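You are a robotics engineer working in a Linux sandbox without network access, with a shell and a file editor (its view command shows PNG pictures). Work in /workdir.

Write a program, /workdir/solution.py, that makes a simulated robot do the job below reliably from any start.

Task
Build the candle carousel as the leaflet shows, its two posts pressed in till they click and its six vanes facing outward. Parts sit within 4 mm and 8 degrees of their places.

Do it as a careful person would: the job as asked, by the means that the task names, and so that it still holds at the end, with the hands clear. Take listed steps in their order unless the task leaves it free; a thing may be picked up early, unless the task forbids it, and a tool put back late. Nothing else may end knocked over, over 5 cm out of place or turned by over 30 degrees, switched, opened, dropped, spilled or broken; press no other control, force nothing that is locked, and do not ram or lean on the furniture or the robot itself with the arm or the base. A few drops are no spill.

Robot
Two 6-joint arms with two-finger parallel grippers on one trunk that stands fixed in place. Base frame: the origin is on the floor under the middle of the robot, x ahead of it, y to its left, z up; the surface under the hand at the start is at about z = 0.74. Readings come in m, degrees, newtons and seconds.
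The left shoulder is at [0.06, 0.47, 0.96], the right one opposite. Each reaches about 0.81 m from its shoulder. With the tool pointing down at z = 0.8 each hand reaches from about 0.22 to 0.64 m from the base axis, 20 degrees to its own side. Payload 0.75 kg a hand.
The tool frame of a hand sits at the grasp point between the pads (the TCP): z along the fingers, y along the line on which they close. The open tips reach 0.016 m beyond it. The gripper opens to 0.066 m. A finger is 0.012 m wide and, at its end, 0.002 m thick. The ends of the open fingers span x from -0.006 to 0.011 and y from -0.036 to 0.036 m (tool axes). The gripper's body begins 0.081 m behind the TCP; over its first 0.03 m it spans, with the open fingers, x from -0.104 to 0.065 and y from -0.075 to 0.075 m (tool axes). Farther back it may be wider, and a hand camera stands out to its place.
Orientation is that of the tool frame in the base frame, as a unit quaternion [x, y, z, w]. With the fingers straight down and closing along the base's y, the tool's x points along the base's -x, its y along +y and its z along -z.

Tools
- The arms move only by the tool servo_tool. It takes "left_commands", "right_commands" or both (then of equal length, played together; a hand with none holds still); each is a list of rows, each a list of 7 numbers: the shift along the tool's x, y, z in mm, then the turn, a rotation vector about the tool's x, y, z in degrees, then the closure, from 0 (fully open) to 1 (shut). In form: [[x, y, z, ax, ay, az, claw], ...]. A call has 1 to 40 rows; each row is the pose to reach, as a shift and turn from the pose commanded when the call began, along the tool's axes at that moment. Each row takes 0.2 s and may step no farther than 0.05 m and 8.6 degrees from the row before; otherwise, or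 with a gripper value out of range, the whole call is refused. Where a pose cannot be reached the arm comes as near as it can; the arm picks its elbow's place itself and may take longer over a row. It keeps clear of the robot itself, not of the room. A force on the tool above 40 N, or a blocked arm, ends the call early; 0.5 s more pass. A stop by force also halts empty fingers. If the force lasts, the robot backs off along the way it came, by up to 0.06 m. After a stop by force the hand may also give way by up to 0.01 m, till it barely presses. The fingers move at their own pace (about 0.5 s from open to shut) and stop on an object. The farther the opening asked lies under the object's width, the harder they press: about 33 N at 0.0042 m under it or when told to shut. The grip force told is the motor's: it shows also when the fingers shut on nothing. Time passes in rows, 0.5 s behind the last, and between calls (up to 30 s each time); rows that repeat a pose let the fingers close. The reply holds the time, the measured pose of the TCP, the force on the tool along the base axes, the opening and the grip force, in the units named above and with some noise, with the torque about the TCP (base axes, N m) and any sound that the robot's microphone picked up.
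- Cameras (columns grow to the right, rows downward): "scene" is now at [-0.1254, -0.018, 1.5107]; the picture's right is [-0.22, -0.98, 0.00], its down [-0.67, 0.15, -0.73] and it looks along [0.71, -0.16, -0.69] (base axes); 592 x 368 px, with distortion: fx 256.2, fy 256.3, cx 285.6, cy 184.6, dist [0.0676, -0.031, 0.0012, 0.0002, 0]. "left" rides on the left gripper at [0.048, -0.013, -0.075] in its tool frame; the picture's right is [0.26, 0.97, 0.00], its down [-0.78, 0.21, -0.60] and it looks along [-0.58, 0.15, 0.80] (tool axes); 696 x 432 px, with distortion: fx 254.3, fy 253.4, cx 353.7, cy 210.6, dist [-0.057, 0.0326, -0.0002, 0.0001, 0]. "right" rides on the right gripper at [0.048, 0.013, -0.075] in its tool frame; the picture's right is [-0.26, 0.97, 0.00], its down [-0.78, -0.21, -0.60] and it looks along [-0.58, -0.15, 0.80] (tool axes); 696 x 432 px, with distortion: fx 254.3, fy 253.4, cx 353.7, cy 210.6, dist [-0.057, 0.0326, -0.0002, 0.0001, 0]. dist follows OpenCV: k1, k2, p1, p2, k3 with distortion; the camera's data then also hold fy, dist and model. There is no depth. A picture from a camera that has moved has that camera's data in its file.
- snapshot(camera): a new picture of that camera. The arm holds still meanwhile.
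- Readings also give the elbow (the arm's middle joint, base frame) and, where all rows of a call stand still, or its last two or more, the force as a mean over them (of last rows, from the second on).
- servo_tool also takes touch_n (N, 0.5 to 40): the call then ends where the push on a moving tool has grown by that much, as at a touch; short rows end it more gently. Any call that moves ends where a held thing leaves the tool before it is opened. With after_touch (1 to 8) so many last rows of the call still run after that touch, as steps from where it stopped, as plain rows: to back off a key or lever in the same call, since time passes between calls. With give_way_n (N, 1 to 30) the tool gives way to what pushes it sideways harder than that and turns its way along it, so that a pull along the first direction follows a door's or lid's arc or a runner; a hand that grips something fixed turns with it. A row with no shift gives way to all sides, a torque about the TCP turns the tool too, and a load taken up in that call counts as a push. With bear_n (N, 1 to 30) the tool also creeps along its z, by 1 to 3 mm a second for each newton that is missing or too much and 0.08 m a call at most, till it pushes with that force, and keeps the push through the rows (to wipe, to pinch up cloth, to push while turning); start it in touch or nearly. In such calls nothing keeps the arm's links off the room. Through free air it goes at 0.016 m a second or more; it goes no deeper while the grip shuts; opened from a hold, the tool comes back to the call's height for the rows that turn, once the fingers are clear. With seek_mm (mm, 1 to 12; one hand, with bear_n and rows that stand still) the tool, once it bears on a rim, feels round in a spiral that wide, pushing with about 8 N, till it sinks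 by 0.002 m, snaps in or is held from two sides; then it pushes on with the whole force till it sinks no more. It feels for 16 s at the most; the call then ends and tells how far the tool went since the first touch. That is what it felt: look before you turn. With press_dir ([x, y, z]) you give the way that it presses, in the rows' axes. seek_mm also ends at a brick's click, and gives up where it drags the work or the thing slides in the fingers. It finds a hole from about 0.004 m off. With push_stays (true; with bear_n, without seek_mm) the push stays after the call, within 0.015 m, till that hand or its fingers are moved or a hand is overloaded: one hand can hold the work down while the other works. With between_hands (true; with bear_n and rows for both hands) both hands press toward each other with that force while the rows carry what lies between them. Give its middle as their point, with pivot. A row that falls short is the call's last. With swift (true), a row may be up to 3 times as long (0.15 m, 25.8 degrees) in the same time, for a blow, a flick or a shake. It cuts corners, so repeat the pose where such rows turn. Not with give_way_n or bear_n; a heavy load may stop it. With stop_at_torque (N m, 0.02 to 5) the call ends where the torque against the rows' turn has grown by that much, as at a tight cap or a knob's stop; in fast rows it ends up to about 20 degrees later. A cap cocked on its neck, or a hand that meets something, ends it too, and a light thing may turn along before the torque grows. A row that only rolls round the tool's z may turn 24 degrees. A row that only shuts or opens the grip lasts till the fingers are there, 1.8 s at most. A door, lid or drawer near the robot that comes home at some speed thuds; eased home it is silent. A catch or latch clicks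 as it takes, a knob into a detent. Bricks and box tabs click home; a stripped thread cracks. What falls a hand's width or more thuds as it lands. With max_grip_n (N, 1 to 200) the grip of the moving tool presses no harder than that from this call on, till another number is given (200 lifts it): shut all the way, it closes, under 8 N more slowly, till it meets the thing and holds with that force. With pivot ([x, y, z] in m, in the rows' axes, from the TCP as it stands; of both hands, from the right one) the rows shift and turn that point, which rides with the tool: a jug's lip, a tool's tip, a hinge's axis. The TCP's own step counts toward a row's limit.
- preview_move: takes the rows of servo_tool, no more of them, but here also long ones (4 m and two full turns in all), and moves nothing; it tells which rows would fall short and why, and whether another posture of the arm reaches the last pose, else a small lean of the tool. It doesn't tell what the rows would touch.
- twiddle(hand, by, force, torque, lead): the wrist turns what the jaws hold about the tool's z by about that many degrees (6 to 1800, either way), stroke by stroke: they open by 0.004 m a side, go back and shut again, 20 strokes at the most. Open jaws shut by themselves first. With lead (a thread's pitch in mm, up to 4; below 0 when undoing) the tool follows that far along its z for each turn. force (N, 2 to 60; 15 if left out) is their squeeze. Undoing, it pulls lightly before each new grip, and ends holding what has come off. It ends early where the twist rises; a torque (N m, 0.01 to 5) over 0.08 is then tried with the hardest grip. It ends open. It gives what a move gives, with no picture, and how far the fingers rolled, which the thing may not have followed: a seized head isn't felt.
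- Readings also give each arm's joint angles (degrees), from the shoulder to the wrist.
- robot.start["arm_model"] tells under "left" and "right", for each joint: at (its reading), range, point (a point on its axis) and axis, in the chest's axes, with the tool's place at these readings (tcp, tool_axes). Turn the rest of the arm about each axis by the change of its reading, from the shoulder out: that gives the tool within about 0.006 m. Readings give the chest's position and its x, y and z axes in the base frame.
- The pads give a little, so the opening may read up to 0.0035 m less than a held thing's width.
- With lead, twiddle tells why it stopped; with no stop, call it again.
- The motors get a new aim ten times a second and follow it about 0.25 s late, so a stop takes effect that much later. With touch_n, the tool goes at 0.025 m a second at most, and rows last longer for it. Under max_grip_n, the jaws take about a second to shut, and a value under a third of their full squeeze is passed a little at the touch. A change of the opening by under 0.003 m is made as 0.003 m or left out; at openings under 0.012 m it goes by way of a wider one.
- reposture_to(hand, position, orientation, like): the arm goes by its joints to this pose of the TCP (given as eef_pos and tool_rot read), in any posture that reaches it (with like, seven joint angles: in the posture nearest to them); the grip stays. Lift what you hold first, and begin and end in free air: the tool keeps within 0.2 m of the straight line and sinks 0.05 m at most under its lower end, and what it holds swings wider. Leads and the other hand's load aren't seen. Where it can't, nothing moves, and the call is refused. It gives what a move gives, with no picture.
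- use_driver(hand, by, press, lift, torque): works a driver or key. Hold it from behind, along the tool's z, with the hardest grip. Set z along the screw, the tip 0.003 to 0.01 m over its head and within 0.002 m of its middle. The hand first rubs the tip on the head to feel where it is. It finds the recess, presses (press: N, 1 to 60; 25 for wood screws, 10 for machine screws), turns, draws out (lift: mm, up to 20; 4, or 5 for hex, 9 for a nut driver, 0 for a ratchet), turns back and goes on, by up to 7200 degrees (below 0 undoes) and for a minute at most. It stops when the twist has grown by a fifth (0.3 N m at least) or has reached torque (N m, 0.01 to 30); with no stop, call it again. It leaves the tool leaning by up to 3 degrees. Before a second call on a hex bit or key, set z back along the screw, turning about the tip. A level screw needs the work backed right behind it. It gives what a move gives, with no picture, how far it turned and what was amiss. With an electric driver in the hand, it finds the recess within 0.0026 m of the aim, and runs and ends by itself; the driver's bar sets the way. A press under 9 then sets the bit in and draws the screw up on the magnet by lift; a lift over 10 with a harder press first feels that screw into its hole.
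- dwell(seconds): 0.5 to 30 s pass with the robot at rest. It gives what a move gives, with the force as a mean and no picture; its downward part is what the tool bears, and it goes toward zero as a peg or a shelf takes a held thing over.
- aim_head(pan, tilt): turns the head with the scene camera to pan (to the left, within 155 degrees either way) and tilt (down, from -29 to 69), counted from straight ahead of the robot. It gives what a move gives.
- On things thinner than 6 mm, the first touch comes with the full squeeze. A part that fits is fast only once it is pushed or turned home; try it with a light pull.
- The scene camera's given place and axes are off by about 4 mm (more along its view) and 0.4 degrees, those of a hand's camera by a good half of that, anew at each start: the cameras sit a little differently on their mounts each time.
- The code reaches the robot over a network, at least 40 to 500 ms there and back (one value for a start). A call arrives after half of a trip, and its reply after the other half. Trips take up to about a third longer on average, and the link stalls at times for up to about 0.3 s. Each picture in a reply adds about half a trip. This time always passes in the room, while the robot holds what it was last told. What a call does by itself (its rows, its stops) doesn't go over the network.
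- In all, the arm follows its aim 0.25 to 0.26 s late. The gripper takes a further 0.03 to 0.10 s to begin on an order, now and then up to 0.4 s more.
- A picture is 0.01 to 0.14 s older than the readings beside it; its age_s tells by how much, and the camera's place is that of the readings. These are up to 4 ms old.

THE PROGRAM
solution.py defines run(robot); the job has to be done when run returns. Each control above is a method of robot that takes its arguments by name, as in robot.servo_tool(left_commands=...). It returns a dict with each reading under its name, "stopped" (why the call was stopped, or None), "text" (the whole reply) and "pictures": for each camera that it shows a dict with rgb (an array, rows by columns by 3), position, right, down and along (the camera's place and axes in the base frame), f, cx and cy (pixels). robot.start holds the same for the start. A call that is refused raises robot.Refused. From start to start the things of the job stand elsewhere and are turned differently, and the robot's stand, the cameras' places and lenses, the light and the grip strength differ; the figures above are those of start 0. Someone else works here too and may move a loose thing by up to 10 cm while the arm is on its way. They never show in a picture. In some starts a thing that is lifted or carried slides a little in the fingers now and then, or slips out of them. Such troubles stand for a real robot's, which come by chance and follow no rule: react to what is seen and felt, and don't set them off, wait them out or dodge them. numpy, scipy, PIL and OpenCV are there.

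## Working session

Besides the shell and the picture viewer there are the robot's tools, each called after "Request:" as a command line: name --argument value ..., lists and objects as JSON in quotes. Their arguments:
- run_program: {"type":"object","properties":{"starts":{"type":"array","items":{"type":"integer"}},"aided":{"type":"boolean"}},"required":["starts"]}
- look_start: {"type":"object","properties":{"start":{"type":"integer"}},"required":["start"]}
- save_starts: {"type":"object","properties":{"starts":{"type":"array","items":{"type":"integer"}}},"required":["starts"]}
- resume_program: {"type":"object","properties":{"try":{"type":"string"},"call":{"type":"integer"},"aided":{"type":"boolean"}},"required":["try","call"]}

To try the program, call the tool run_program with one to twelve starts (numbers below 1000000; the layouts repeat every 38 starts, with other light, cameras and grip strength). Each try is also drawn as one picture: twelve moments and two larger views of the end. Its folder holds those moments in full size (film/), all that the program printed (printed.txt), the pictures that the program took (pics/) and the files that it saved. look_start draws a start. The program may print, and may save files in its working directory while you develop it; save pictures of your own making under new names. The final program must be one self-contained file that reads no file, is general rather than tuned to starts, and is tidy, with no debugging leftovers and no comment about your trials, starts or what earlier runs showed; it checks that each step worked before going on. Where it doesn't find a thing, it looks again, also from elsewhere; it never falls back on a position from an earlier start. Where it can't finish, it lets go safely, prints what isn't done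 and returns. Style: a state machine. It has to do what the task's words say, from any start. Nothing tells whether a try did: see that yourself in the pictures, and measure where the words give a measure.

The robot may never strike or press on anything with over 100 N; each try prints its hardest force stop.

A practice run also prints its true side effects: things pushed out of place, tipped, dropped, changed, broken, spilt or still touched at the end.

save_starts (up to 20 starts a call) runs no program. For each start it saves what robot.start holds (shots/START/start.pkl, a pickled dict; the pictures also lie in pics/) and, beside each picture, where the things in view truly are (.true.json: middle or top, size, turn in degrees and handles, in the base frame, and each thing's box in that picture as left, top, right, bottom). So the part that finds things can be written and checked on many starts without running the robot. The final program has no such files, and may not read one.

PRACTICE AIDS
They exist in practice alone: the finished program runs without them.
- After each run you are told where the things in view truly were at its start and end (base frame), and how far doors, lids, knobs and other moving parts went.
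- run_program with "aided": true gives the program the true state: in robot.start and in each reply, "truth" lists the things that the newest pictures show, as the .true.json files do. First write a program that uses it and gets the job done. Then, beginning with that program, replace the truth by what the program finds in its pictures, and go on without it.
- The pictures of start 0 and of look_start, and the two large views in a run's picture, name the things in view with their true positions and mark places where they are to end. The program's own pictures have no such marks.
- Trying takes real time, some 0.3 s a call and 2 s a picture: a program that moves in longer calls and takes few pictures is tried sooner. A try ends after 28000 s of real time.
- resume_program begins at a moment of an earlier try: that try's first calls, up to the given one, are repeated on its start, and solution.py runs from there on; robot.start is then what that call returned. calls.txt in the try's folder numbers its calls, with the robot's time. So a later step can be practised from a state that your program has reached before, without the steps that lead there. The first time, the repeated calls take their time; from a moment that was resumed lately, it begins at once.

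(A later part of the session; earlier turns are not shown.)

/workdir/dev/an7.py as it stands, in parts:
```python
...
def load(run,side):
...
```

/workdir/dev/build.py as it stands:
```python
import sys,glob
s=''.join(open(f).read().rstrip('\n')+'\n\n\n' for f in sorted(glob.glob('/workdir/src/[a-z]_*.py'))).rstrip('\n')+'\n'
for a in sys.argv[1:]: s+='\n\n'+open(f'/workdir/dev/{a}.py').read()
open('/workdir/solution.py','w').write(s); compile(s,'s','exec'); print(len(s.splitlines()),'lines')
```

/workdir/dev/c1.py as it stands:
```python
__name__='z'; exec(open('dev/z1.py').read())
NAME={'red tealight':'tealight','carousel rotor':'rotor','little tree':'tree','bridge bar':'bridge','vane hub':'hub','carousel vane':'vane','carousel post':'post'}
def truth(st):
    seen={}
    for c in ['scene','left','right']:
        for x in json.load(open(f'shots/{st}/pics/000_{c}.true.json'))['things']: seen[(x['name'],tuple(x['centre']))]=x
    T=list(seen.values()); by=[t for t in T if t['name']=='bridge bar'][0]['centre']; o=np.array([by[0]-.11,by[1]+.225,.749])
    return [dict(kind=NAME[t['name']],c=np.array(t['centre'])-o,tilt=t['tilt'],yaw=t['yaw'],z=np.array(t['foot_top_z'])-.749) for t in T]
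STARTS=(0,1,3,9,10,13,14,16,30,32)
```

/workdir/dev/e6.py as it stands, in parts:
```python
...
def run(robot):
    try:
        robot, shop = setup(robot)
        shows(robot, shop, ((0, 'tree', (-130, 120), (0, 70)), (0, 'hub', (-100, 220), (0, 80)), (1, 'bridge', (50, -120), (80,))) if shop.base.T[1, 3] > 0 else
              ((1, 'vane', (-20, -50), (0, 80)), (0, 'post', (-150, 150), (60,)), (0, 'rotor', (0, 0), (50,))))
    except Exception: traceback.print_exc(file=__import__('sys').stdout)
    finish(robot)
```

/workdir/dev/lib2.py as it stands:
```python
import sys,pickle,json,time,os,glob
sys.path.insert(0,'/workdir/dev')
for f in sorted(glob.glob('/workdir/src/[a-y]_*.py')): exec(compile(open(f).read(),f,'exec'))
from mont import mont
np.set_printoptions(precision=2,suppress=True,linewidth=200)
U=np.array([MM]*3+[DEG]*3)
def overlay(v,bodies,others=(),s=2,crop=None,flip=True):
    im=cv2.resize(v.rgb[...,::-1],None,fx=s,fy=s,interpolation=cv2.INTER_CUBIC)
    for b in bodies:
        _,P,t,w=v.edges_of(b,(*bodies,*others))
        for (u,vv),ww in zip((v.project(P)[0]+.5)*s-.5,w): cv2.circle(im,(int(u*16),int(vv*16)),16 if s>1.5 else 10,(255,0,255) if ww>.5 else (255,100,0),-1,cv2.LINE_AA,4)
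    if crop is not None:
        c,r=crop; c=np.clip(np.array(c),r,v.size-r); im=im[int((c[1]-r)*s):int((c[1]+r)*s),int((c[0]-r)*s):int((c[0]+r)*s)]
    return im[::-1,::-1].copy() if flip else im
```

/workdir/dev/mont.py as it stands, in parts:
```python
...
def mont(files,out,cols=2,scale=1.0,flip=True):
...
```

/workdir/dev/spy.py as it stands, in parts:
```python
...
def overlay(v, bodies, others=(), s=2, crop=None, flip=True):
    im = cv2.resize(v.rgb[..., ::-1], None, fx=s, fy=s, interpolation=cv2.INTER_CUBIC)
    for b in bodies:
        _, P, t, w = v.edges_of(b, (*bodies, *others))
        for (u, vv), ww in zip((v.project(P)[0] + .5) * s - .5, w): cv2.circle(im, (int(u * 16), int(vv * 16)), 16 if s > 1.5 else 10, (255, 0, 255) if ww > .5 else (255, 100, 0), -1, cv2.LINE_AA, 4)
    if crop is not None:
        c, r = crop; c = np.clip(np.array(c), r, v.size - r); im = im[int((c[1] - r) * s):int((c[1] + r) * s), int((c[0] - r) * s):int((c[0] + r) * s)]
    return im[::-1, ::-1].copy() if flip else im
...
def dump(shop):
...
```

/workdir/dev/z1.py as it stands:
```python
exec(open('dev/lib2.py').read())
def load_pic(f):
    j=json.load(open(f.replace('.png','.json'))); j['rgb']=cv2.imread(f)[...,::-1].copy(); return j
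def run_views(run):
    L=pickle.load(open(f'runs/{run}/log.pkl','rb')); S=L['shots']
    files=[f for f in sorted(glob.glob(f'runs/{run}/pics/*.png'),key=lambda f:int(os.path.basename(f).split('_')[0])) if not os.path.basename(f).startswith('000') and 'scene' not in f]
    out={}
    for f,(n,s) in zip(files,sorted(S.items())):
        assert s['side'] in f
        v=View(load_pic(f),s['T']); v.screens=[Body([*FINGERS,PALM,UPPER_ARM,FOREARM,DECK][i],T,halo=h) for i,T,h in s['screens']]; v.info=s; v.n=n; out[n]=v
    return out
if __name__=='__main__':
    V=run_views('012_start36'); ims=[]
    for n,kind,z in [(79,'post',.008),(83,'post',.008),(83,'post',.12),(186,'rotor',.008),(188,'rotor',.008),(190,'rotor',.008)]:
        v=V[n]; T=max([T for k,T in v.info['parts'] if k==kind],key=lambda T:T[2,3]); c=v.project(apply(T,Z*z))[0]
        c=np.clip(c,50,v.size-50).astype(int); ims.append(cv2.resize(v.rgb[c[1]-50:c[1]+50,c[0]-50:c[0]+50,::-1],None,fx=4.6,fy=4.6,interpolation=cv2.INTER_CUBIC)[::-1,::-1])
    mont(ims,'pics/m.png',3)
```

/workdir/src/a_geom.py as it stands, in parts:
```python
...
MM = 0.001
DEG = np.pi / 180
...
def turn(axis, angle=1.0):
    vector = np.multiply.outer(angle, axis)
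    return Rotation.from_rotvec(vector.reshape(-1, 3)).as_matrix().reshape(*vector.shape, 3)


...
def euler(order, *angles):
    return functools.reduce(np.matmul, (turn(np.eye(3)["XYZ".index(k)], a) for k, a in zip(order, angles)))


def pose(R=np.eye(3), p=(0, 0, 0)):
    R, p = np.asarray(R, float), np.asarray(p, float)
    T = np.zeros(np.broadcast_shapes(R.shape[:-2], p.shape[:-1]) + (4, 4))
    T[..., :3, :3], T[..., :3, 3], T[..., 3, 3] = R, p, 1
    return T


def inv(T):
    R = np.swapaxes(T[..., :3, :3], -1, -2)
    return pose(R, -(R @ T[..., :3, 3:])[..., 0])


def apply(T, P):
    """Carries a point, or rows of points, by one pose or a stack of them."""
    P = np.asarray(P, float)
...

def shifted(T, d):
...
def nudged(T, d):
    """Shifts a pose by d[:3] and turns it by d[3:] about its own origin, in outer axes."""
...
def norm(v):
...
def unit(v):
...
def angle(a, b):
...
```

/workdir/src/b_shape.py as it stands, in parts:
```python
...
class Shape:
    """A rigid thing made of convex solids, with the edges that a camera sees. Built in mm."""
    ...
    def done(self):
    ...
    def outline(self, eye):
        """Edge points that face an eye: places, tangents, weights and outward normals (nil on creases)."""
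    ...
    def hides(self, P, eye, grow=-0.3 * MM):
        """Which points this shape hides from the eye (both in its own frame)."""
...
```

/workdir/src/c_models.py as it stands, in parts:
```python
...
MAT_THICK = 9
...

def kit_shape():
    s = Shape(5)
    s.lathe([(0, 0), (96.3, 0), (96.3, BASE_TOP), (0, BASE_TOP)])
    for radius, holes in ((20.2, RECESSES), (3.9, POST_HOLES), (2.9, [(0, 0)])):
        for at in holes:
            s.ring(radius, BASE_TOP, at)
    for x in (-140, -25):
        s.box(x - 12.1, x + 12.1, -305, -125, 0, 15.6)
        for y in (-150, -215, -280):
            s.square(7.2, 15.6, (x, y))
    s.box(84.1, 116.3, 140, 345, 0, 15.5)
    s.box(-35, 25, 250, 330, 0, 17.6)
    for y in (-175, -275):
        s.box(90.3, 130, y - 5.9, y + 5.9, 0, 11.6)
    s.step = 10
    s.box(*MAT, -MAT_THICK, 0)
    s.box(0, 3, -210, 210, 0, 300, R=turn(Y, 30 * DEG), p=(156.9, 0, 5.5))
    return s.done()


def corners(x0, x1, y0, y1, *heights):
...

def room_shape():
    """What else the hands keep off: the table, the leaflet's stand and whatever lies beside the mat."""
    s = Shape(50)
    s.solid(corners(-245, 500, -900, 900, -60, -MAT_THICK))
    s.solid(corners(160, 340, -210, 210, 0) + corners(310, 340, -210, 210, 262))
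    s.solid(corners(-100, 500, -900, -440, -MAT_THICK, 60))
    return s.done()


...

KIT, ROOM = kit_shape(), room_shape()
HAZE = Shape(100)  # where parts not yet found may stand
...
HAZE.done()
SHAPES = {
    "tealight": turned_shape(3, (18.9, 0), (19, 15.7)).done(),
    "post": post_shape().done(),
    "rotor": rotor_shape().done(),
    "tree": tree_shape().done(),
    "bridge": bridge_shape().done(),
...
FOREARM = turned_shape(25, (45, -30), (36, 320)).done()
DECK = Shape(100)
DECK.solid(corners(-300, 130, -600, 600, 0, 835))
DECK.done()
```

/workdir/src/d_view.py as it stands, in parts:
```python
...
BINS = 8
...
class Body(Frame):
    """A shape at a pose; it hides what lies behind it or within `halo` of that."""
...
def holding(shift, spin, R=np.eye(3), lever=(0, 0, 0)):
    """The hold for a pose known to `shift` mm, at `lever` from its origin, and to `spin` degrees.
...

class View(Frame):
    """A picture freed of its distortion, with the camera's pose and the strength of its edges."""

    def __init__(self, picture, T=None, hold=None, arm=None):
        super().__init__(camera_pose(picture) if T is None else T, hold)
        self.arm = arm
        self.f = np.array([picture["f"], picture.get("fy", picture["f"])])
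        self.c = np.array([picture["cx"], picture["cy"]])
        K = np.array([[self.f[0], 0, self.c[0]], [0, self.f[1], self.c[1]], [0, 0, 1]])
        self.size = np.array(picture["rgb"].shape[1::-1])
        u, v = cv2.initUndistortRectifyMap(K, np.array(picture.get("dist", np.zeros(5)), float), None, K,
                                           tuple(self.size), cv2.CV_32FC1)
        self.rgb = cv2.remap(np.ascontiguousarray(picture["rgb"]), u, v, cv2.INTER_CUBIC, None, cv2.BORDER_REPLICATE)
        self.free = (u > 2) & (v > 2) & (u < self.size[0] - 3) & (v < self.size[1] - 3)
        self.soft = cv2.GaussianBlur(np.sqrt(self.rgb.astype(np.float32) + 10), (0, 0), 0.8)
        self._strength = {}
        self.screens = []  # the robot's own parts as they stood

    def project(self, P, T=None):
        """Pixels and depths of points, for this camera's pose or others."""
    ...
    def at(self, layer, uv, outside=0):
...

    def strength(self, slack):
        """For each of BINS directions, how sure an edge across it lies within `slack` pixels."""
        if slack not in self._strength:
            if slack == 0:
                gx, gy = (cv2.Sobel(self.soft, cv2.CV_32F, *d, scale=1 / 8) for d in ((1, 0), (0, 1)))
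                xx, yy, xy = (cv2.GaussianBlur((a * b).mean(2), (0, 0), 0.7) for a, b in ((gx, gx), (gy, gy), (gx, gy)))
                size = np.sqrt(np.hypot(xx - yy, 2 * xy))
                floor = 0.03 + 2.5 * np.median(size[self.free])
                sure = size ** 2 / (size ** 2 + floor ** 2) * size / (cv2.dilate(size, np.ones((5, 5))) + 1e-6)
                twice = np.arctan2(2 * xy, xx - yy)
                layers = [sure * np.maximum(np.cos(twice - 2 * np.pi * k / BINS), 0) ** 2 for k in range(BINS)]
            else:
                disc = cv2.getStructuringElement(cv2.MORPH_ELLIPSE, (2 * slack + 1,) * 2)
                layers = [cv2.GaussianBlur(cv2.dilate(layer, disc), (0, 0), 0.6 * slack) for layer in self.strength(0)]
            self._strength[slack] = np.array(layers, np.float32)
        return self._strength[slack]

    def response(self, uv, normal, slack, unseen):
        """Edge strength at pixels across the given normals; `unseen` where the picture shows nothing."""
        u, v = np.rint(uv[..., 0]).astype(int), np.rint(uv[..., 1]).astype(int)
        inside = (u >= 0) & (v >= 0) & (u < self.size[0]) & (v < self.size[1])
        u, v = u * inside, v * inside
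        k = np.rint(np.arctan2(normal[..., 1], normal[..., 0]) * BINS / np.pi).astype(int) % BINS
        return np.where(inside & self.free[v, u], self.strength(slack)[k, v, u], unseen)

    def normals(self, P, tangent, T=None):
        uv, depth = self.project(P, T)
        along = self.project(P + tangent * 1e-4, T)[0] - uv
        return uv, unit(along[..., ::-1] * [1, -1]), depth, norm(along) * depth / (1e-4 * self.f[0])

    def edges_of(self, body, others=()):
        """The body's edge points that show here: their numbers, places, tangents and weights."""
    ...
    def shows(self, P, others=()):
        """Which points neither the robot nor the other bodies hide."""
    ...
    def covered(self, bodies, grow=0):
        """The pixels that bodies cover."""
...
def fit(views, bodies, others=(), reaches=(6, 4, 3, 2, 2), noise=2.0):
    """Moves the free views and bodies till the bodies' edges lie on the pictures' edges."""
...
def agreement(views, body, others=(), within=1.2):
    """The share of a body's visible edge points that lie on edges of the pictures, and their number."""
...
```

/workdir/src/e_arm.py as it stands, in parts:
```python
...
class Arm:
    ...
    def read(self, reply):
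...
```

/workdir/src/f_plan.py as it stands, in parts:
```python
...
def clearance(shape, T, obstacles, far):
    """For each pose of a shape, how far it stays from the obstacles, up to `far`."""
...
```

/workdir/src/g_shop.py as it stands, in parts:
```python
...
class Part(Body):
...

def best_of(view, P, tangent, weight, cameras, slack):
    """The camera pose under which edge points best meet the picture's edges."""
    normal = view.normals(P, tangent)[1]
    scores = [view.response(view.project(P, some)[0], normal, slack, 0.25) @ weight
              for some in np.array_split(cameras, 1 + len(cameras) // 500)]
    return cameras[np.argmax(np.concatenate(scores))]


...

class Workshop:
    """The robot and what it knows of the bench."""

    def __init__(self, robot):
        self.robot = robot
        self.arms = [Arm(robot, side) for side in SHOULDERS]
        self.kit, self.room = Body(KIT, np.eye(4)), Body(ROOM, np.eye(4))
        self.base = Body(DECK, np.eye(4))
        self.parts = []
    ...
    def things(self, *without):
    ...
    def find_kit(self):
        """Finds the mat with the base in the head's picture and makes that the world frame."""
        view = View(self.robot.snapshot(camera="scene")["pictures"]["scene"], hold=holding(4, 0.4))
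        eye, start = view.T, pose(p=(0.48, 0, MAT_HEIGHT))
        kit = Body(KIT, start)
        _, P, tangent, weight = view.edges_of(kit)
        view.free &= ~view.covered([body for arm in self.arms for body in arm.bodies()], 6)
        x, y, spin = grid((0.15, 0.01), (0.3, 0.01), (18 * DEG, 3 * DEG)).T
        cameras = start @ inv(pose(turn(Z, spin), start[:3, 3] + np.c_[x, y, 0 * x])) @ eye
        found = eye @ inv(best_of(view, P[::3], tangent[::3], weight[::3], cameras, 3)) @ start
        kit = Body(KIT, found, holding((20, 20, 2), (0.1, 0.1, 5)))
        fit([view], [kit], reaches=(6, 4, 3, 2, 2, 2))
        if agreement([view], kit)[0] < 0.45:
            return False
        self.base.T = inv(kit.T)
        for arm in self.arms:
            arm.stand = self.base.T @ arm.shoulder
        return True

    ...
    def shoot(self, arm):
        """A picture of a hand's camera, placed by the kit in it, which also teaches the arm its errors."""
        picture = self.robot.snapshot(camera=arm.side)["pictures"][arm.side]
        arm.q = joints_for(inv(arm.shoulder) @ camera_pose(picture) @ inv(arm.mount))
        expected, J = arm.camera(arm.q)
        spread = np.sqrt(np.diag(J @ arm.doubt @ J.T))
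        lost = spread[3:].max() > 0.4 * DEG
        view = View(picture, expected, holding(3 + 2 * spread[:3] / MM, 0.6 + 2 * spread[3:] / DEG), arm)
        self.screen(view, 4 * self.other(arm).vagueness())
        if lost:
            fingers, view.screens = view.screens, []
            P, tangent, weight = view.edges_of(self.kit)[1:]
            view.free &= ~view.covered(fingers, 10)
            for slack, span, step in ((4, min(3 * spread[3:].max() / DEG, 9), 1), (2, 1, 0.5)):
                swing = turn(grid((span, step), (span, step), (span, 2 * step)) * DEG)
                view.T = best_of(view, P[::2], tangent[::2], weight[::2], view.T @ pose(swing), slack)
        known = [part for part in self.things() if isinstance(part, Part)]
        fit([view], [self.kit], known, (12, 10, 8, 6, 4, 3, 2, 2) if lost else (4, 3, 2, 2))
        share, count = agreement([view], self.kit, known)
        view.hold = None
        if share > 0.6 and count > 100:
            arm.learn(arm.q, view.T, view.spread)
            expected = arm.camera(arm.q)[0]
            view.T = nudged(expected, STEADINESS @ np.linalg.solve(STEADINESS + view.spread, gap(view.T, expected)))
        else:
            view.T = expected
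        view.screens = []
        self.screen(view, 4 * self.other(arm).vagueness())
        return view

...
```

```bash
cd /workdir; export OMP_NUM_THREADS=1; cat > src/dd_find.py <<'EOF'
# ----------------------------------------------------------------------------- finding parts

UNSEEN = 0.3   # the edge strength counted where a picture shows nothing
BORDER = 64
SIGHTS = unit(np.random.default_rng(0).normal(size=(250, 3)))
PALE, DARK = ((-0.14, -0.1, 4.6), (0.22, 0.5, 6)), ((0.12, 0.1, 3.8), (0.55, 1.2, 5.45))
RED, GREEN = ((0.25, -0.2, 4), (2, 0.22, 6)), ((-0.9, 0.35, 3.8), (-0.2, 1.4, 6))
# For each kind: its colour as ranges of log(r/g), log(g/b) and log(brightness), and points that show it.
COLOURS = {
    "tealight": (RED, [(x, y, 15) for x in (-9, 9) for y in (-9, 9)]),
    "post": (PALE, [(0, 0, z) for z in (18, 50, 80, 110)]),
    "rotor": (PALE, [(x, y, 22) for x in (-22, 22) for y in (-22, 22)]),
    "tree": (GREEN, [(0, 0, z) for z in (11, 19, 27, 35)]),
    "bridge": (DARK, [(0, y, 4) for y in (-55, -20, 20, 55)]),
    "hub": (DARK, [(x, y, 10) for x in (-18, 18) for y in (-18, 18)]),
    "vane": (PALE, [(0, 0, 22), (22, 0, 26), (42, 0, 26), (58, 0, 26)]),
}


def attitudes(kind):
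    """The ways a loose part may stand, lie or lean."""
    if kind in ("vane", "bridge"):
        ways = itertools.product(range(0, 360, 9), (-18, -6, 6, 18), range(0, 360, 20)) if kind == "vane" else \
            itertools.product(range(0, 180, 4), (0, 90, 180), (-10, -5, 0, 5, 10))
        return euler("ZYX", *np.array(list(ways)).T * DEG)
    tilts = dict(tealight=(0, 15, 30, 90, 165, 180), hub=(0, 12, 24, 150, 180), rotor=(0, 10, 20, 27, 35, 100, 108),
                 post=(0, 76, 83, 90), tree=(0, 25, 90, 105, 120))[kind]
    step = 5 * MM / SHAPES[kind].radius
    return np.vstack([euler("ZY", np.linspace(0, 2 * np.pi, 1 + int(2 * np.pi * np.sin(tilt) / step), False), tilt)
                      for tilt in np.array(tilts) * DEG])


@functools.cache
def sketches(kind):
    """A few edge points, with their tangents, that show from each of SIGHTS."""
    shape, found = SHAPES[kind], []
    for sight in SIGHTS:
        eye = shape.middle + 0.3 * sight
        P, tangent, weight, out = shape.outline(eye)
        keep = (weight > 0) & (norm(out) > 0) & (np.abs(tangent @ sight) < 0.9) & ~shape.hides(P, eye)
        keep = np.flatnonzero(keep)
        chosen = [keep[0]]
        while len(chosen) < 32:
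            chosen.append(keep[norm(np.cross(P[keep, None] - P[chosen], sight)).min(1).argmax()])
        found.append([P[chosen], tangent[chosen]])
    return np.array(found)


class Evidence:
    """What one picture says for one kind of part: its edge strengths and where its colour shows."""

    def __init__(self, view, kind, slack):
        self.view, self.kind = view, kind
        (low, high), self.cores = COLOURS[kind][0], np.array(COLOURS[kind][1]) * MM
        r, g, b = np.moveaxis(2 * np.log(view.soft), 2, 0)
        tint = np.dstack([r - g, g - b, (r + g + b) / 3])
        colour = cv2.GaussianBlur(np.all((tint > low) & (tint < high), 2).astype(np.float32), (0, 0), slack)
        layers = np.concatenate([view.strength(slack), [colour * 255]]).astype(np.uint8)
        layers[:, ~view.free | view.covered(view.screens)] = UNSEEN * 255
        self.layers = np.pad(layers, ((0, 0), (BORDER, BORDER), (BORDER, BORDER)), constant_values=UNSEEN * 255)

    def score(self, T, shifts=np.zeros((1, 3))):
        """How well each pose (rows), moved by each small shift (columns), fits; from 0 to 1."""
        view, middle = self.view, SHAPES[self.kind].middle
        sight = np.argmax((apply(inv(T), view.T[:3, 3]) - middle) @ SIGHTS.T, 1)
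        P, tangent = np.moveaxis(sketches(self.kind)[sight], 1, 0)
        uv, normal = view.normals(apply(T, P), tangent @ np.swapaxes(T[:, :3, :3], 1, 2))[:2]
        layer = np.c_[direction_bin(normal), np.full((len(T), len(self.cores)), BINS)]
        uv = np.clip(np.hstack([uv, view.project(apply(T, self.cores))[0]]), -BORDER / 2, view.size + BORDER / 2 - 2)
        centre = apply(T, middle).mean(0)
        moves = np.clip(view.project(centre + shifts)[0] - view.project(centre)[0], -BORDER / 2, BORDER / 2)
        height, width = self.layers.shape[1:]
        places = (np.rint(uv + BORDER) @ [1, width] + layer * height * width).astype(np.int32)
        values = self.layers.ravel()[places.T[..., None] + (np.rint(moves) @ [1, width]).astype(np.int32)]
        edges, colour = values[:P.shape[1]].sum(0, np.uint16), values[P.shape[1]:].sum(0, np.uint16)
        return (0.7 * edges / P.shape[1] + 0.3 * colour / len(self.cores)) / 255


def floors(spot, radius):
    """The heights on which something near a spot may rest."""
    around = spot[:2] + grid((1, 0.5), (1, 0.5)) * radius
    tops = np.full(len(around), -MAT_THICK * MM)
    for _, _, low, high in KIT.solids[:-1]:
        tops[np.all((around > low[:2]) & (around < high[:2]), 1) & (tops < high[2])] = high[2]
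    return np.unique(np.round(tops / 0.003)) * 0.003


def witnesses(views, spot, bodies, most):
    """The numbers of the nearest views that show a spot."""
    seeing = [i for i, view in enumerate(views) if view.project(spot)[1] > 0.04
              and view.at(view.free, view.project(spot)[0], False) and view.shows(spot[None], bodies)[0]]
    return sorted(seeing, key=lambda i: norm(views[i].T[:3, 3] - spot))[:most]


def guesses(kind, views, spots, bodies):
    """Poses of a kind of part near some spots that fit the pictures roughly, the best first."""
    shape, R = SHAPES[kind], attitudes(kind)
    lowest = (shape.corners @ R[:, 2].T).min(0)
    resting = pose(R, -R @ shape.middle * [1, 1, 0] - np.outer(lowest, Z))
    shifts = grid((0.0175, 0.005), (0.0175, 0.005), (0, 1))
    rough, fine = (functools.cache(lambda i, slack=slack: Evidence(views[i], kind, slack)) for slack in (3, 1))
    found = []
    for spot in spots:
        seeing = witnesses(views, spot + Z * 0.02, bodies, 4)
        for floor in floors(spot, shape.radius) if seeing else ():
            T = shifted(resting, spot + Z * floor)
            score = np.zeros((len(T), len(shifts)))
            for n, i in enumerate(seeing):
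                score += rough(i).score(T, shifts)
                if n < len(seeing) - 1:
                    best = np.argsort(-score.max(1))[:max(len(T) // 3, 30)]
                    T, score = T[best], score[best]
            for k in np.argsort(-score.max(1))[:4]:
                found.append((score[k].max() / (len(seeing) + 0.1), shifted(T[k], shifts[score[k].argmax()]), seeing))
    rough.cache_clear()
    chance = np.random.default_rng(0)
    better = []
    for _, T, seeing in sorted(found, key=lambda guess: -guess[0])[:20 + len(found) // 12]:
        for spread in (1.0, 0.7, 0.5, 0.3):
            tries = chance.normal(size=(40, 6)) * spread * np.r_[[0.003] * 3, [0.004 / shape.radius] * 3]
            tries = nudged(T @ pose(p=shape.middle), tries * (np.arange(40) > 0)[:, None]) @ pose(p=-shape.middle)
            score = sum(fine(i).score(tries)[:, 0] for i in seeing) / (len(seeing) + 0.1)
            T = tries[np.argmax(score)]
        better.append((score.max(), T))
    return sorted(better, key=lambda guess: -guess[0])
EOF
python - <<'EOF'
s=open('src/d_view.py').read()
s=s.replace('''class View(Frame):''','''def direction_bin(normal):
    return np.rint(np.arctan2(normal[..., 1], normal[..., 0]) * BINS / np.pi).astype(int) % BINS


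def grid(*spans):
    """All combinations of values, each given as (half its range, its step)."""
    return np.array(list(itertools.product(*(np.arange(-half, half + step / 2, step) for half, step in spans))))


class View(Frame):''')
a=s.index('    def strength(self'); b=s.index('    def normals(self')
s=s[:a]+'''    def strength(self, slack):
        """For each of BINS directions, how sure (to 255) an edge across it lies within `slack` pixels."""
        gx, gy = (cv2.Sobel(self.soft, cv2.CV_32F, *d, scale=1 / 8) for d in ((1, 0), (0, 1)))
        xx, yy, xy = (cv2.GaussianBlur((a * b).mean(2), (0, 0), 0.7) for a, b in ((gx, gx), (gy, gy), (gx, gy)))
        size = np.sqrt(np.hypot(xx - yy, 2 * xy))
        floor = 0.03 + 2.5 * np.median(size[self.free])
        sure = 255 * size ** 2 / (size ** 2 + floor ** 2) * size / (cv2.dilate(size, np.ones((5, 5))) + 1e-6)
        twice = np.arctan2(2 * xy, xx - yy)
        layers = ((sure * np.maximum(np.cos(twice - 2 * np.pi * k / BINS), 0) ** 2).astype(np.uint8) for k in range(BINS))
        disc = cv2.getStructuringElement(cv2.MORPH_ELLIPSE, (2 * slack + 1,) * 2)
        return np.array([cv2.GaussianBlur(cv2.dilate(layer, disc), (0, 0), 0.6 * slack) for layer in layers])

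    def best_camera(self, body, cameras, slack):
        """The one among camera poses under which a body's edges best meet the picture's."""
        P, tangent, weight = (values[::2] for values in self.edges_of(body)[1:])
        layers, direction = self.strength(slack), direction_bin(self.normals(P, tangent)[1])
        layers[:, ~self.free] = 64
        layers = np.pad(layers, ((0, 0), (1, 1), (1, 1)), constant_values=64)
        scores = []
        for some in np.array_split(cameras, 1 + len(cameras) // 500):
            u, v = np.moveaxis(np.clip(np.rint(self.project(P, some)[0]), -1, self.size).astype(int) + 1, -1, 0)
            scores.append(layers[direction, v, u] @ weight)
        return cameras[np.argmax(np.concatenate(scores))]

'''+s[b:]
s=s.replace("        self._strength = {}\n","")
open('src/d_view.py','w').write(s)
s=open('src/g_shop.py').read()
a=s.index('def best_of'); b=s.index('class Workshop')
s=s[:a]+s[b:]
s=s.replace('''        _, P, tangent, weight = view.edges_of(kit)
        view.free &=''','''        view.free &=''').replace("best_of(view, P[::3], tangent[::3], weight[::3], cameras, 3)","view.best_camera(kit, cameras, 3)")
s=s.replace('''            P, tangent, weight = view.edges_of(self.kit)[1:]
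''','').replace("best_of(view, P[::2], tangent[::2], weight[::2], view.T @ pose(swing), slack)","view.best_camera(self.kit, view.T @ pose(swing), slack)")
open('src/g_shop.py','w').write(s)
EOF
sed -i 's/\[a-y\]_\*/[a-y]*_*/' dev/lib2.py; sed -i 's/\[a-z\]_\*/[a-z]*_*/' dev/build.py
cat > dev/c3.py <<'EOF'
exec(open('dev/c1.py').read())
for st in map(int,sys.argv[2:]):
    V=list(run_views(f'017_start{st}').values()); tr=truth(st); kit=Body(KIT,np.eye(4))
    for kind in sys.argv[1].split(','):
        t0=time.time(); spots=grid((.24,.04),(.42,.04),(0,1))
        if kind=='vane': spots=spots[spots[:,1]<.12]
        G=guesses(kind,V,spots,[kit]); out=[]; seen=[]
        for s,T in G:
            c=apply(T,SHAPES[kind].middle)
            if any(norm(c-x)<.015 for x in seen): continue
            seen.append(c); d=min(norm(t['c']-c) for t in tr if t['kind']==kind); out.append(f'{s:.2f}/{d/MM:.0f}')
        print(st,kind,len(attitudes(kind)),f'{time.time()-t0:.1f}s',sum(t['kind']==kind for t in tr),*out[:10])
EOF
python dev/c3.py tealight,hub,rotor,tree,bridge,post,vane 0
```

```text
0 tealight 55 6.7s 4 0.81/6 0.81/2 0.79/11 0.74/7 0.59/6 0.50/110 0.47/84 0.46/345 0.44/225 0.43/316
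0 hub 69 7.3s 1 0.82/1 0.61/16 0.57/218 0.55/17 0.54/138 0.54/207 0.52/240 0.52/172 0.51/225 0.51/122
0 rotor 353 13.3s 1 0.71/2 0.63/20 0.62/22 0.59/19 0.56/36 0.56/671 0.56/650 0.55/20 0.54/104 0.53/637
0 tree 109 7.3s 2 0.83/5 0.79/6 0.70/26 0.68/24 0.65/10 0.41/144 0.36/118 0.36/277 0.36/290 0.34/95
0 bridge 675 15.8s 1 0.79/4 0.69/393 0.69/400 0.68/372 0.68/394 0.67/24 0.66/381 0.66/362 0.65/23 0.64/16
0 post 242 12.7s 1 0.67/256 0.65/225 0.63/748 0.63/443 0.63/715 0.63/738 0.63/195 0.62/259 0.62/239 0.62/288
0 vane 2880 28.4s 6 0.77/4 0.74/2 0.72/0 0.69/17 0.67/58 0.67/211 0.65/199 0.64/318 0.63/216 0.63/49
```

```bash
cd /workdir; export OMP_NUM_THREADS=1; cat > dev/c4.py <<'EOF'
exec(open('dev/c1.py').read())
import cProfile,pstats
st=0; V=list(run_views(f'017_start{st}').values()); tr=truth(st); kit=Body(KIT,np.eye(4))
spots=grid((.24,.04),(.42,.04),(0,1)); spots=spots[spots[:,1]<.12]
cProfile.run("G=guesses('vane',V,spots,[kit])",'/tmp/p'); pstats.Stats('/tmp/p').sort_stats('cumtime').print_stats(12)
B=[];seen=[]
for s,T in G:
    c=apply(T,SHAPES['vane'].middle)
    if any(norm(c-x)<.015 for x in seen): continue
    seen.append(c); B.append(Body(SHAPES['vane'],T))
print([(np.round(t['c']/MM),t['tilt']) for t in tr if t['kind']=='vane'])
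mont([overlay(V[i],B[:9],s=1.1) for i in (10,11,12,15)],'pics/m.png',2)
EOF
python dev/c4.py | cut -c1-150 | grep -v '^$'
```

```text
Wed Dec 30 11:04:23 2026    /tmp/p
         3626551 function calls in 31.322 seconds
   Ordered by: cumulative time
   List reduced from 210 to 12 due to restriction <12>
   ncalls  tottime  percall  cumtime  percall filename:lineno(function)
        1    0.000    0.000   31.322   31.322 {built-in method builtins.exec}
        1    0.003    0.003   31.322   31.322 <string>:1(<module>)
        1    0.211    0.211   31.319   31.319 /workdir/src/dd_find.py:95(guesses)
     2782   12.786    0.005   26.272    0.009 /workdir/src/dd_find.py:62(score)
     2782    0.871    0.000    6.626    0.002 /workdir/src/d_view.py:105(normals)
    19676    2.379    0.000    4.590    0.000 /workdir/src/d_view.py:63(project)
   118362    4.119    0.000    4.119    0.000 {method 'reduce' of 'numpy.ufunc' objects}
    64671    3.092    0.000    3.191    0.000 /workdir/src/a_geom.py:43(apply)
      182    0.019    0.000    2.602    0.014 /workdir/src/dd_find.py:88(witnesses)
      476    0.005    0.000    2.573    0.005 {built-in method builtins.sum}
     2212    0.010    0.000    2.567    0.001 /workdir/src/dd_find.py:122(<genexpr>)
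    70664    0.101    0.000    2.505    0.000 /workdir/src/a_geom.py:70(norm)
[(array([-109., -150.,   18.]), 2), (array([-190., -304.,    5.]), 79), (array([ -84., -320.,   12.]), 90), (array([-171.,    5.,    5.]), 34), (array
```

View /workdir/pics/m.png

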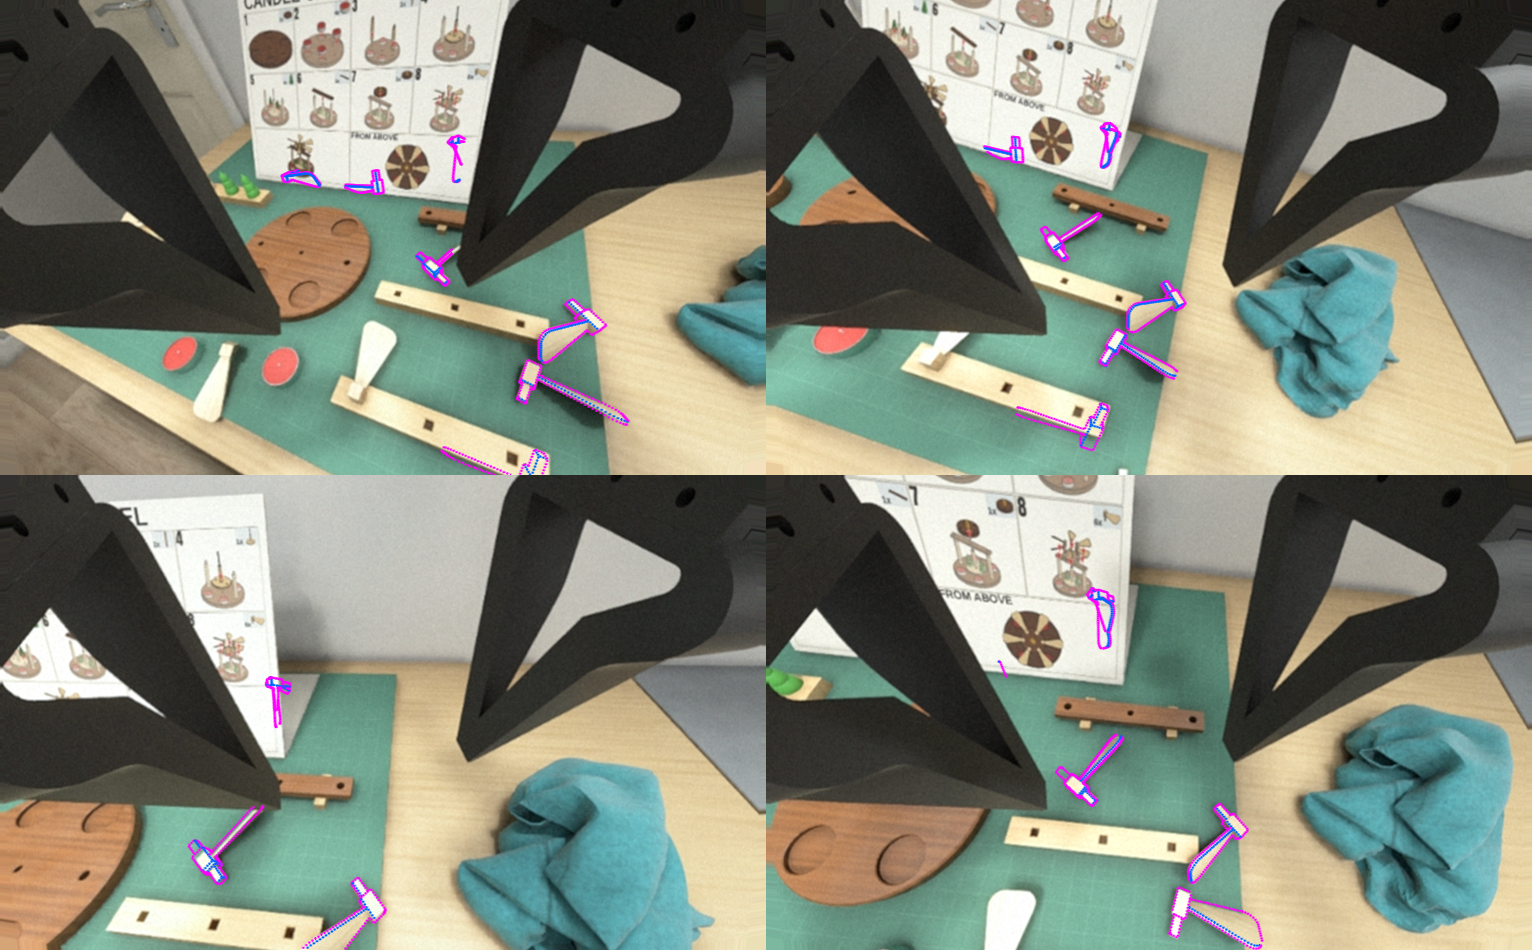

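```bash
cd /workdir; export OMP_NUM_THREADS=1; python - <<'EOF'
s=open('src/dd_find.py').read()
s=s.replace("(-18, -6, 6, 18), range(0, 360, 20))","(-18, -6, 6, 18, 30), range(0, 360, 20))")
s=s.replace("def __init__(self, view, kind, slack):","def __init__(self, view, kind, known, slack):")
s=s.replace('''        layers[:, ~view.free | view.covered(view.screens)] = UNSEEN * 255
''','''        for body in known:
            P, tangent = view.edges_of(body)[1:3]
            ends = np.rint([view.project(P + side * tangent * body.shape.step * MM / 2)[0] for side in (-1, 1)])
            lines, direction = np.swapaxes(ends, 0, 1).astype(np.int32), direction_bin(view.normals(P, tangent)[1])
            for k, layer in enumerate(layers[:BINS]):
                explained = np.full(layer.shape, 255, np.uint8)
                cv2.polylines(explained, lines[(direction - k + 1) % BINS < 3], False, UNSEEN * 255, 2 * slack + 3)
                np.minimum(layer, explained, layer)
        layers[:, ~view.free | view.covered([*view.screens, Body(LEAFLET, np.eye(4))])] = UNSEEN * 255
''')
s=s.replace('''    def score(self, T,''','''    def colour(self, P):
        return self.view.at(self.layers[BINS, BORDER:, BORDER:], self.view.project(P)[0], UNSEEN * 255) / 255

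    def score(self, T,''')
s=s.replace("Evidence(views[i], kind, slack)","Evidence(views[i], kind, bodies, slack)")
s=s.replace('''        for floor in floors(spot, shape.radius) if seeing else ():
''','''        for floor in floors(spot, shape.radius) if seeing else ():
            around = spot + grid((0.028, 0.004), (0.028, 0.004), (0.012, 0.006)) + Z * (floor + 0.015)
            if np.mean([rough(i).colour(around) for i in seeing], 0).max() < 0.5:
                continue
''')
s+='''

def verdict(part, views, bodies):
    """How well a part's edges and colour show where it is thought to be, from 0 to 1; and on how many points."""
    share, count = agreement(views, part, bodies)
    (low, high), cores = COLOURS[part.kind][0], apply(part.T, np.array(COLOURS[part.kind][1]) * MM)
    matches = []
    for view in views:
        uv = view.project(cores)[0]
        u, v = np.rint(uv[view.at(view.free, uv, False) & view.shows(cores, bodies)]).astype(int).T
        tint = tint_of(view.soft[v, u])
        matches += list(np.all((tint > low) & (tint < high), -1))
    return share * (0.6 + 0.4 * (np.mean(matches) if matches else 0.7)), count
'''
s=s.replace('''        r, g, b = np.moveaxis(2 * np.log(view.soft), 2, 0)
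        tint = np.dstack([r - g, g - b, (r + g + b) / 3])
''','''        tint = tint_of(view.soft)
''').replace('''class Evidence:''','''def tint_of(soft):
    return 2 * np.log(soft) @ np.array([[1, 0, 1 / 3], [-1, 1, 1 / 3], [0, -1, 1 / 3]], np.float32)


class Evidence:''')
open('src/dd_find.py','w').write(s)
s=open('src/c_models.py').read()
s=s.replace('''    """What else the hands keep off: the table, the leaflet's stand and whatever lies beside the mat."""
    s = Shape(50)
    s.solid(corners(-245, 500, -900, 900, -60, -MAT_THICK))
    s.solid(corners(160, 340, -210, 210, 0) + corners(310, 340, -210, 210, 262))
    s.solid(corners(-100, 500, -900, -440, -MAT_THICK, 60))
    return s.done()
''','''XX''').replace('def room_shape():\nXX','''def blocks(*solids):
    s = Shape(50)
    for solid in solids:
        s.solid(solid)
    return s.done()
''')
a=s.index('KIT, ROOM ='); b=s.index('SHAPES = {')
s=s[:a]+'''KIT = kit_shape()
LEAFLET = blocks(corners(157, 340, -212, 212, 0) + corners(307, 340, -212, 212, 265))
ROOM = blocks(corners(-245, 500, -900, 900, -60, -MAT_THICK), corners(-100, 500, -900, -440, -MAT_THICK, 60),
              LEAFLET.corners / MM)           # the table, whatever lies beside the mat, and the leaflet's stand
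HAZE = blocks(corners(-245, 300, -450, 450, 0, 165))  # where parts not yet found may stand
'''+s[b:]
s=s.replace('''DECK = Shape(100)
DECK.solid(corners(-300, 130, -600, 600, 0, 835))
DECK.done()''','DECK = blocks(corners(-300, 130, -600, 600, 0, 835))')
s=s.replace('''def kit_shape():''','''COUNTS = dict(tealight=4, post=2, rotor=1, tree=2, bridge=1, hub=1, vane=6)
RACKED = {  # where the racks hold parts: x, y, z and the turn in degrees
    "post": [(100, 320, 4, 0), (100, 270, 4, 0)],
    "tree": [(100, 215, 9, 0), (100, 165, 9, 0)],
    "rotor": [(-5, 290, 0, 0)],
    "bridge": [(110, -225, 12, 0)],
    "vane": [(x, y, 0.5, spin) for x in (-140, -25) for y in (-150, -215, -280) for spin in (0, 90, 180, 270)],
}


def kit_shape():''')
open('src/c_models.py','w').write(s)
s=open('src/g_shop.py').read()
s+='''
    def judge(self, kind, T, views, reaches=(5, 4, 3, 2, 2)):
        """Fits a guessed part to the pictures; gives it with its merit."""
        part, bodies = Part(kind, T), [body for body in self.things() if body is not self.room]
        seeing = [views[i] for i in witnesses(views, apply(T, part.shape.middle + Z * 0.012), self.parts, 6)]
        if not seeing or clearance(part.shape, T[None], self.parts, 1 * MM)[0] < -5 * MM:
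            return 0, part
        part.hold = holding(4, 8, lever=T[:3, :3] @ part.shape.middle)
        fit(seeing, [part], bodies, reaches)
        part.hold = None
        merit, count = verdict(part, seeing, bodies)
        return merit * count / (count + 6), part

    def search(self, kind, views, spots, wanted):
        """Finds up to so many more parts of a kind, in the racks or near some spots."""
        racked = [pose(turn(Z, spin * DEG), np.array(at) * MM) for *at, spin in RACKED.get(kind, ())]
        found = []
        for loose in (False, True):
            if len(found) < wanted:
                poses = distinct(kind, guesses(kind, views, spots, [self.kit, *self.parts]), 8 + 6 * wanted) if loose else racked
                judged = sorted((self.judge(kind, T, views) for T in poses), key=lambda pair: -pair[0])
                print(kind, *('%.2f' % m for m, _ in judged[:12]))
                for merit, part in judged:
                    if merit > 0.5 and len(found) < wanted and clearance(part.shape, part.T[None], self.parts, MM) > -2.5 * MM:
                        part.merit = merit
                        found.append(part)
                        self.parts.append(part)
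        return found
'''
open('src/g_shop.py','w').write(s)
s=open('src/dd_find.py').read()
s+='''

def distinct(kind, guessed, most):
    """The first of the guessed poses that differ from all before them."""
    kept = []
    for _, T in guessed:
        cores = apply(T, np.array(COLOURS[kind][1]) * MM if kind in ("vane", "post") else SHAPES[kind].middle[None])
        if len(kept) < most and all(norm(cores - other).max() > 0.006 or abs(T[:3, 2] @ T0[:3, 2]) < 0.95
                                    or T[2, 2] * T0[2, 2] < -0.1 for T0, other in kept):
            kept.append((T, cores))
    return [T for T, _ in kept]
'''
open('src/dd_find.py','w').write(s)
EOF
cat >> dev/c1.py <<'EOF'
def dummy():
    shop=Workshop.__new__(Workshop); shop.arms=[]; shop.kit,shop.room,shop.base=Body(KIT,np.eye(4)),Body(ROOM,np.eye(4)),Body(DECK,pose(p=(-.48,0,-.749))); shop.parts=[]; return shop
EOF
cat > dev/c5.py <<'EOF'
exec(open('dev/c1.py').read())
for st in map(int,sys.argv[1:]):
    V=list(run_views(f'017_start{st}').values()); tr=truth(st); shop=dummy(); t0=time.time()
    spots=grid((.24,.04),(.42,.04),(0,1))
    for kind in ('post','tree','bridge','rotor','hub','tealight','vane'):
        sp=spots[spots[:,1]<.13] if kind=='vane' else spots[spots[:,1]>.1] if kind in('rotor','hub') else spots
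        F=shop.search(kind,V,sp,COUNTS[kind]); out=[]
        for p in F:
            C=apply(p.T,p.shape.corners); c=(C.min(0)+C.max(0))/2; t=min((t for t in tr if t['kind']==kind),key=lambda t:norm(t['c']-c))
            out.append(f"{p.merit:.2f}/{norm(t['c']-c)/MM:.0f}/{angle(p.T[:3,2],Z)/DEG-t['tilt']:.0f}/z{C[:,2].min()/MM:.0f}")
        print('  ',st,kind,f'{time.time()-t0:.0f}s',len(F),*out)
    pickle.dump([(p.kind,p.T) for p in shop.parts],open(f'dev/found{st}.pkl','wb'))
EOF
python dev/c5.py 0 & python dev/c5.py 1 > /tmp/o1; wait; cat /tmp/o1
```

```text
post 0.78 0.75
   0 post 0s 2 0.78/50/0/z4 0.75/1/0/z4
tree 0.82 0.80
   0 tree 0s 2 0.82/0/1/z9 0.80/0/0/z9
bridge 0.81
   0 bridge 1s 1 0.81/1/1/z12
rotor 0.20
rotor 0.70 0.52 0.46 0.42 0.41 0.40 0.38 0.36 0.35 0.34 0.32 0.31
   0 rotor 7s 1 0.70/2/0/z-1
hub
hub 0.73 0.47 0.46 0.36 0.34 0.32 0.30 0.28 0.26 0.25 0.23 0.22
   0 hub 13s 1 0.73/0/0/z-0
tealight
tealight 0.85 0.82 0.77 0.75 0.74 0.71 0.69 0.67 0.63 0.59 0.53 0.53
   0 tealight 18s 4 0.85/5/1/z4 0.82/1/2/z-1 0.74/0/5/z-1 0.67/5/172/z3
vane 0.80 0.39 0.39 0.39 0.33 0.31 0.31 0.30 0.28 0.26 0.25 0.25
vane 0.84 0.84 0.83 0.82 0.77 0.76 0.76 0.70 0.70 0.69 0.65 0.64
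   0 vane 45s 6 0.80/1/-0/z1 0.84/11/-0/z2 0.84/11/-0/z2 0.83/12/-0/z1 0.82/13/0/z-3 0.77/8/-0/z-2
post 0.80 0.77
   1 post 0s 2 0.80/50/0/z3 0.77/1/0/z4
tree 0.88 0.82
   1 tree 1s 2 0.88/0/1/z10 0.82/0/0/z9
bridge 0.88
   1 bridge 1s 1 0.88/1/1/z12
rotor 0.20
rotor 0.70 0.66 0.49 0.46 0.45 0.45 0.44 0.42 0.38 0.35 0.29 0.25
   1 rotor 10s 1 0.70/1/0/z-1
hub
hub 0.87 0.85 0.76 0.47 0.46 0.46 0.44 0.38 0.38 0.34 0.34 0.31
   1 hub 18s 1 0.87/0/0/z-0
tealight
tealight 0.88 0.86 0.86 0.86 0.85 0.85 0.81 0.78 0.78 0.71 0.69 0.63
   1 tealight 24s 4 0.88/1/3/z-2 0.86/5/16/z-0 0.85/1/2/z-1 0.85/1/1/z-1
vane 0.40 0.38 0.35 0.32 0.32 0.31 0.30 0.29 0.28 0.24 0.21 0.21
vane 0.86 0.86 0.85 0.84 0.84 0.81 0.80 0.77 0.76 0.72 0.71 0.71
   1 vane 49s 6 0.86/4/-0/z-0 0.86/4/-0/z-0 0.85/5/0/z-1 0.84/5/0/z-0 0.84/5/0/z-0 0.81/3/-1/z0
```

```bash
cd /workdir; export OMP_NUM_THREADS=1; cat > dev/c6.py <<'EOF'
exec(open('dev/c1.py').read())
ims=[]
for st in (0,1):
    V=list(run_views(f'017_start{st}').values()); F=[Part(k,T) for k,T in pickle.load(open(f'dev/found{st}.pkl','rb')) if k=='tealight']
    for p in (F[0],F[3]) if st==0 else (F[1],):
        for i in witnesses(V,p.T[:3,3]+Z*.02,[],5):
            ims.append(overlay(V[i],[p],s=4.6,crop=(V[i].project(apply(p.T,p.shape.middle))[0],32)))
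mont(ims,'pics/m.png',5)
EOF
python dev/c6.py
```

```text
(no output)
```

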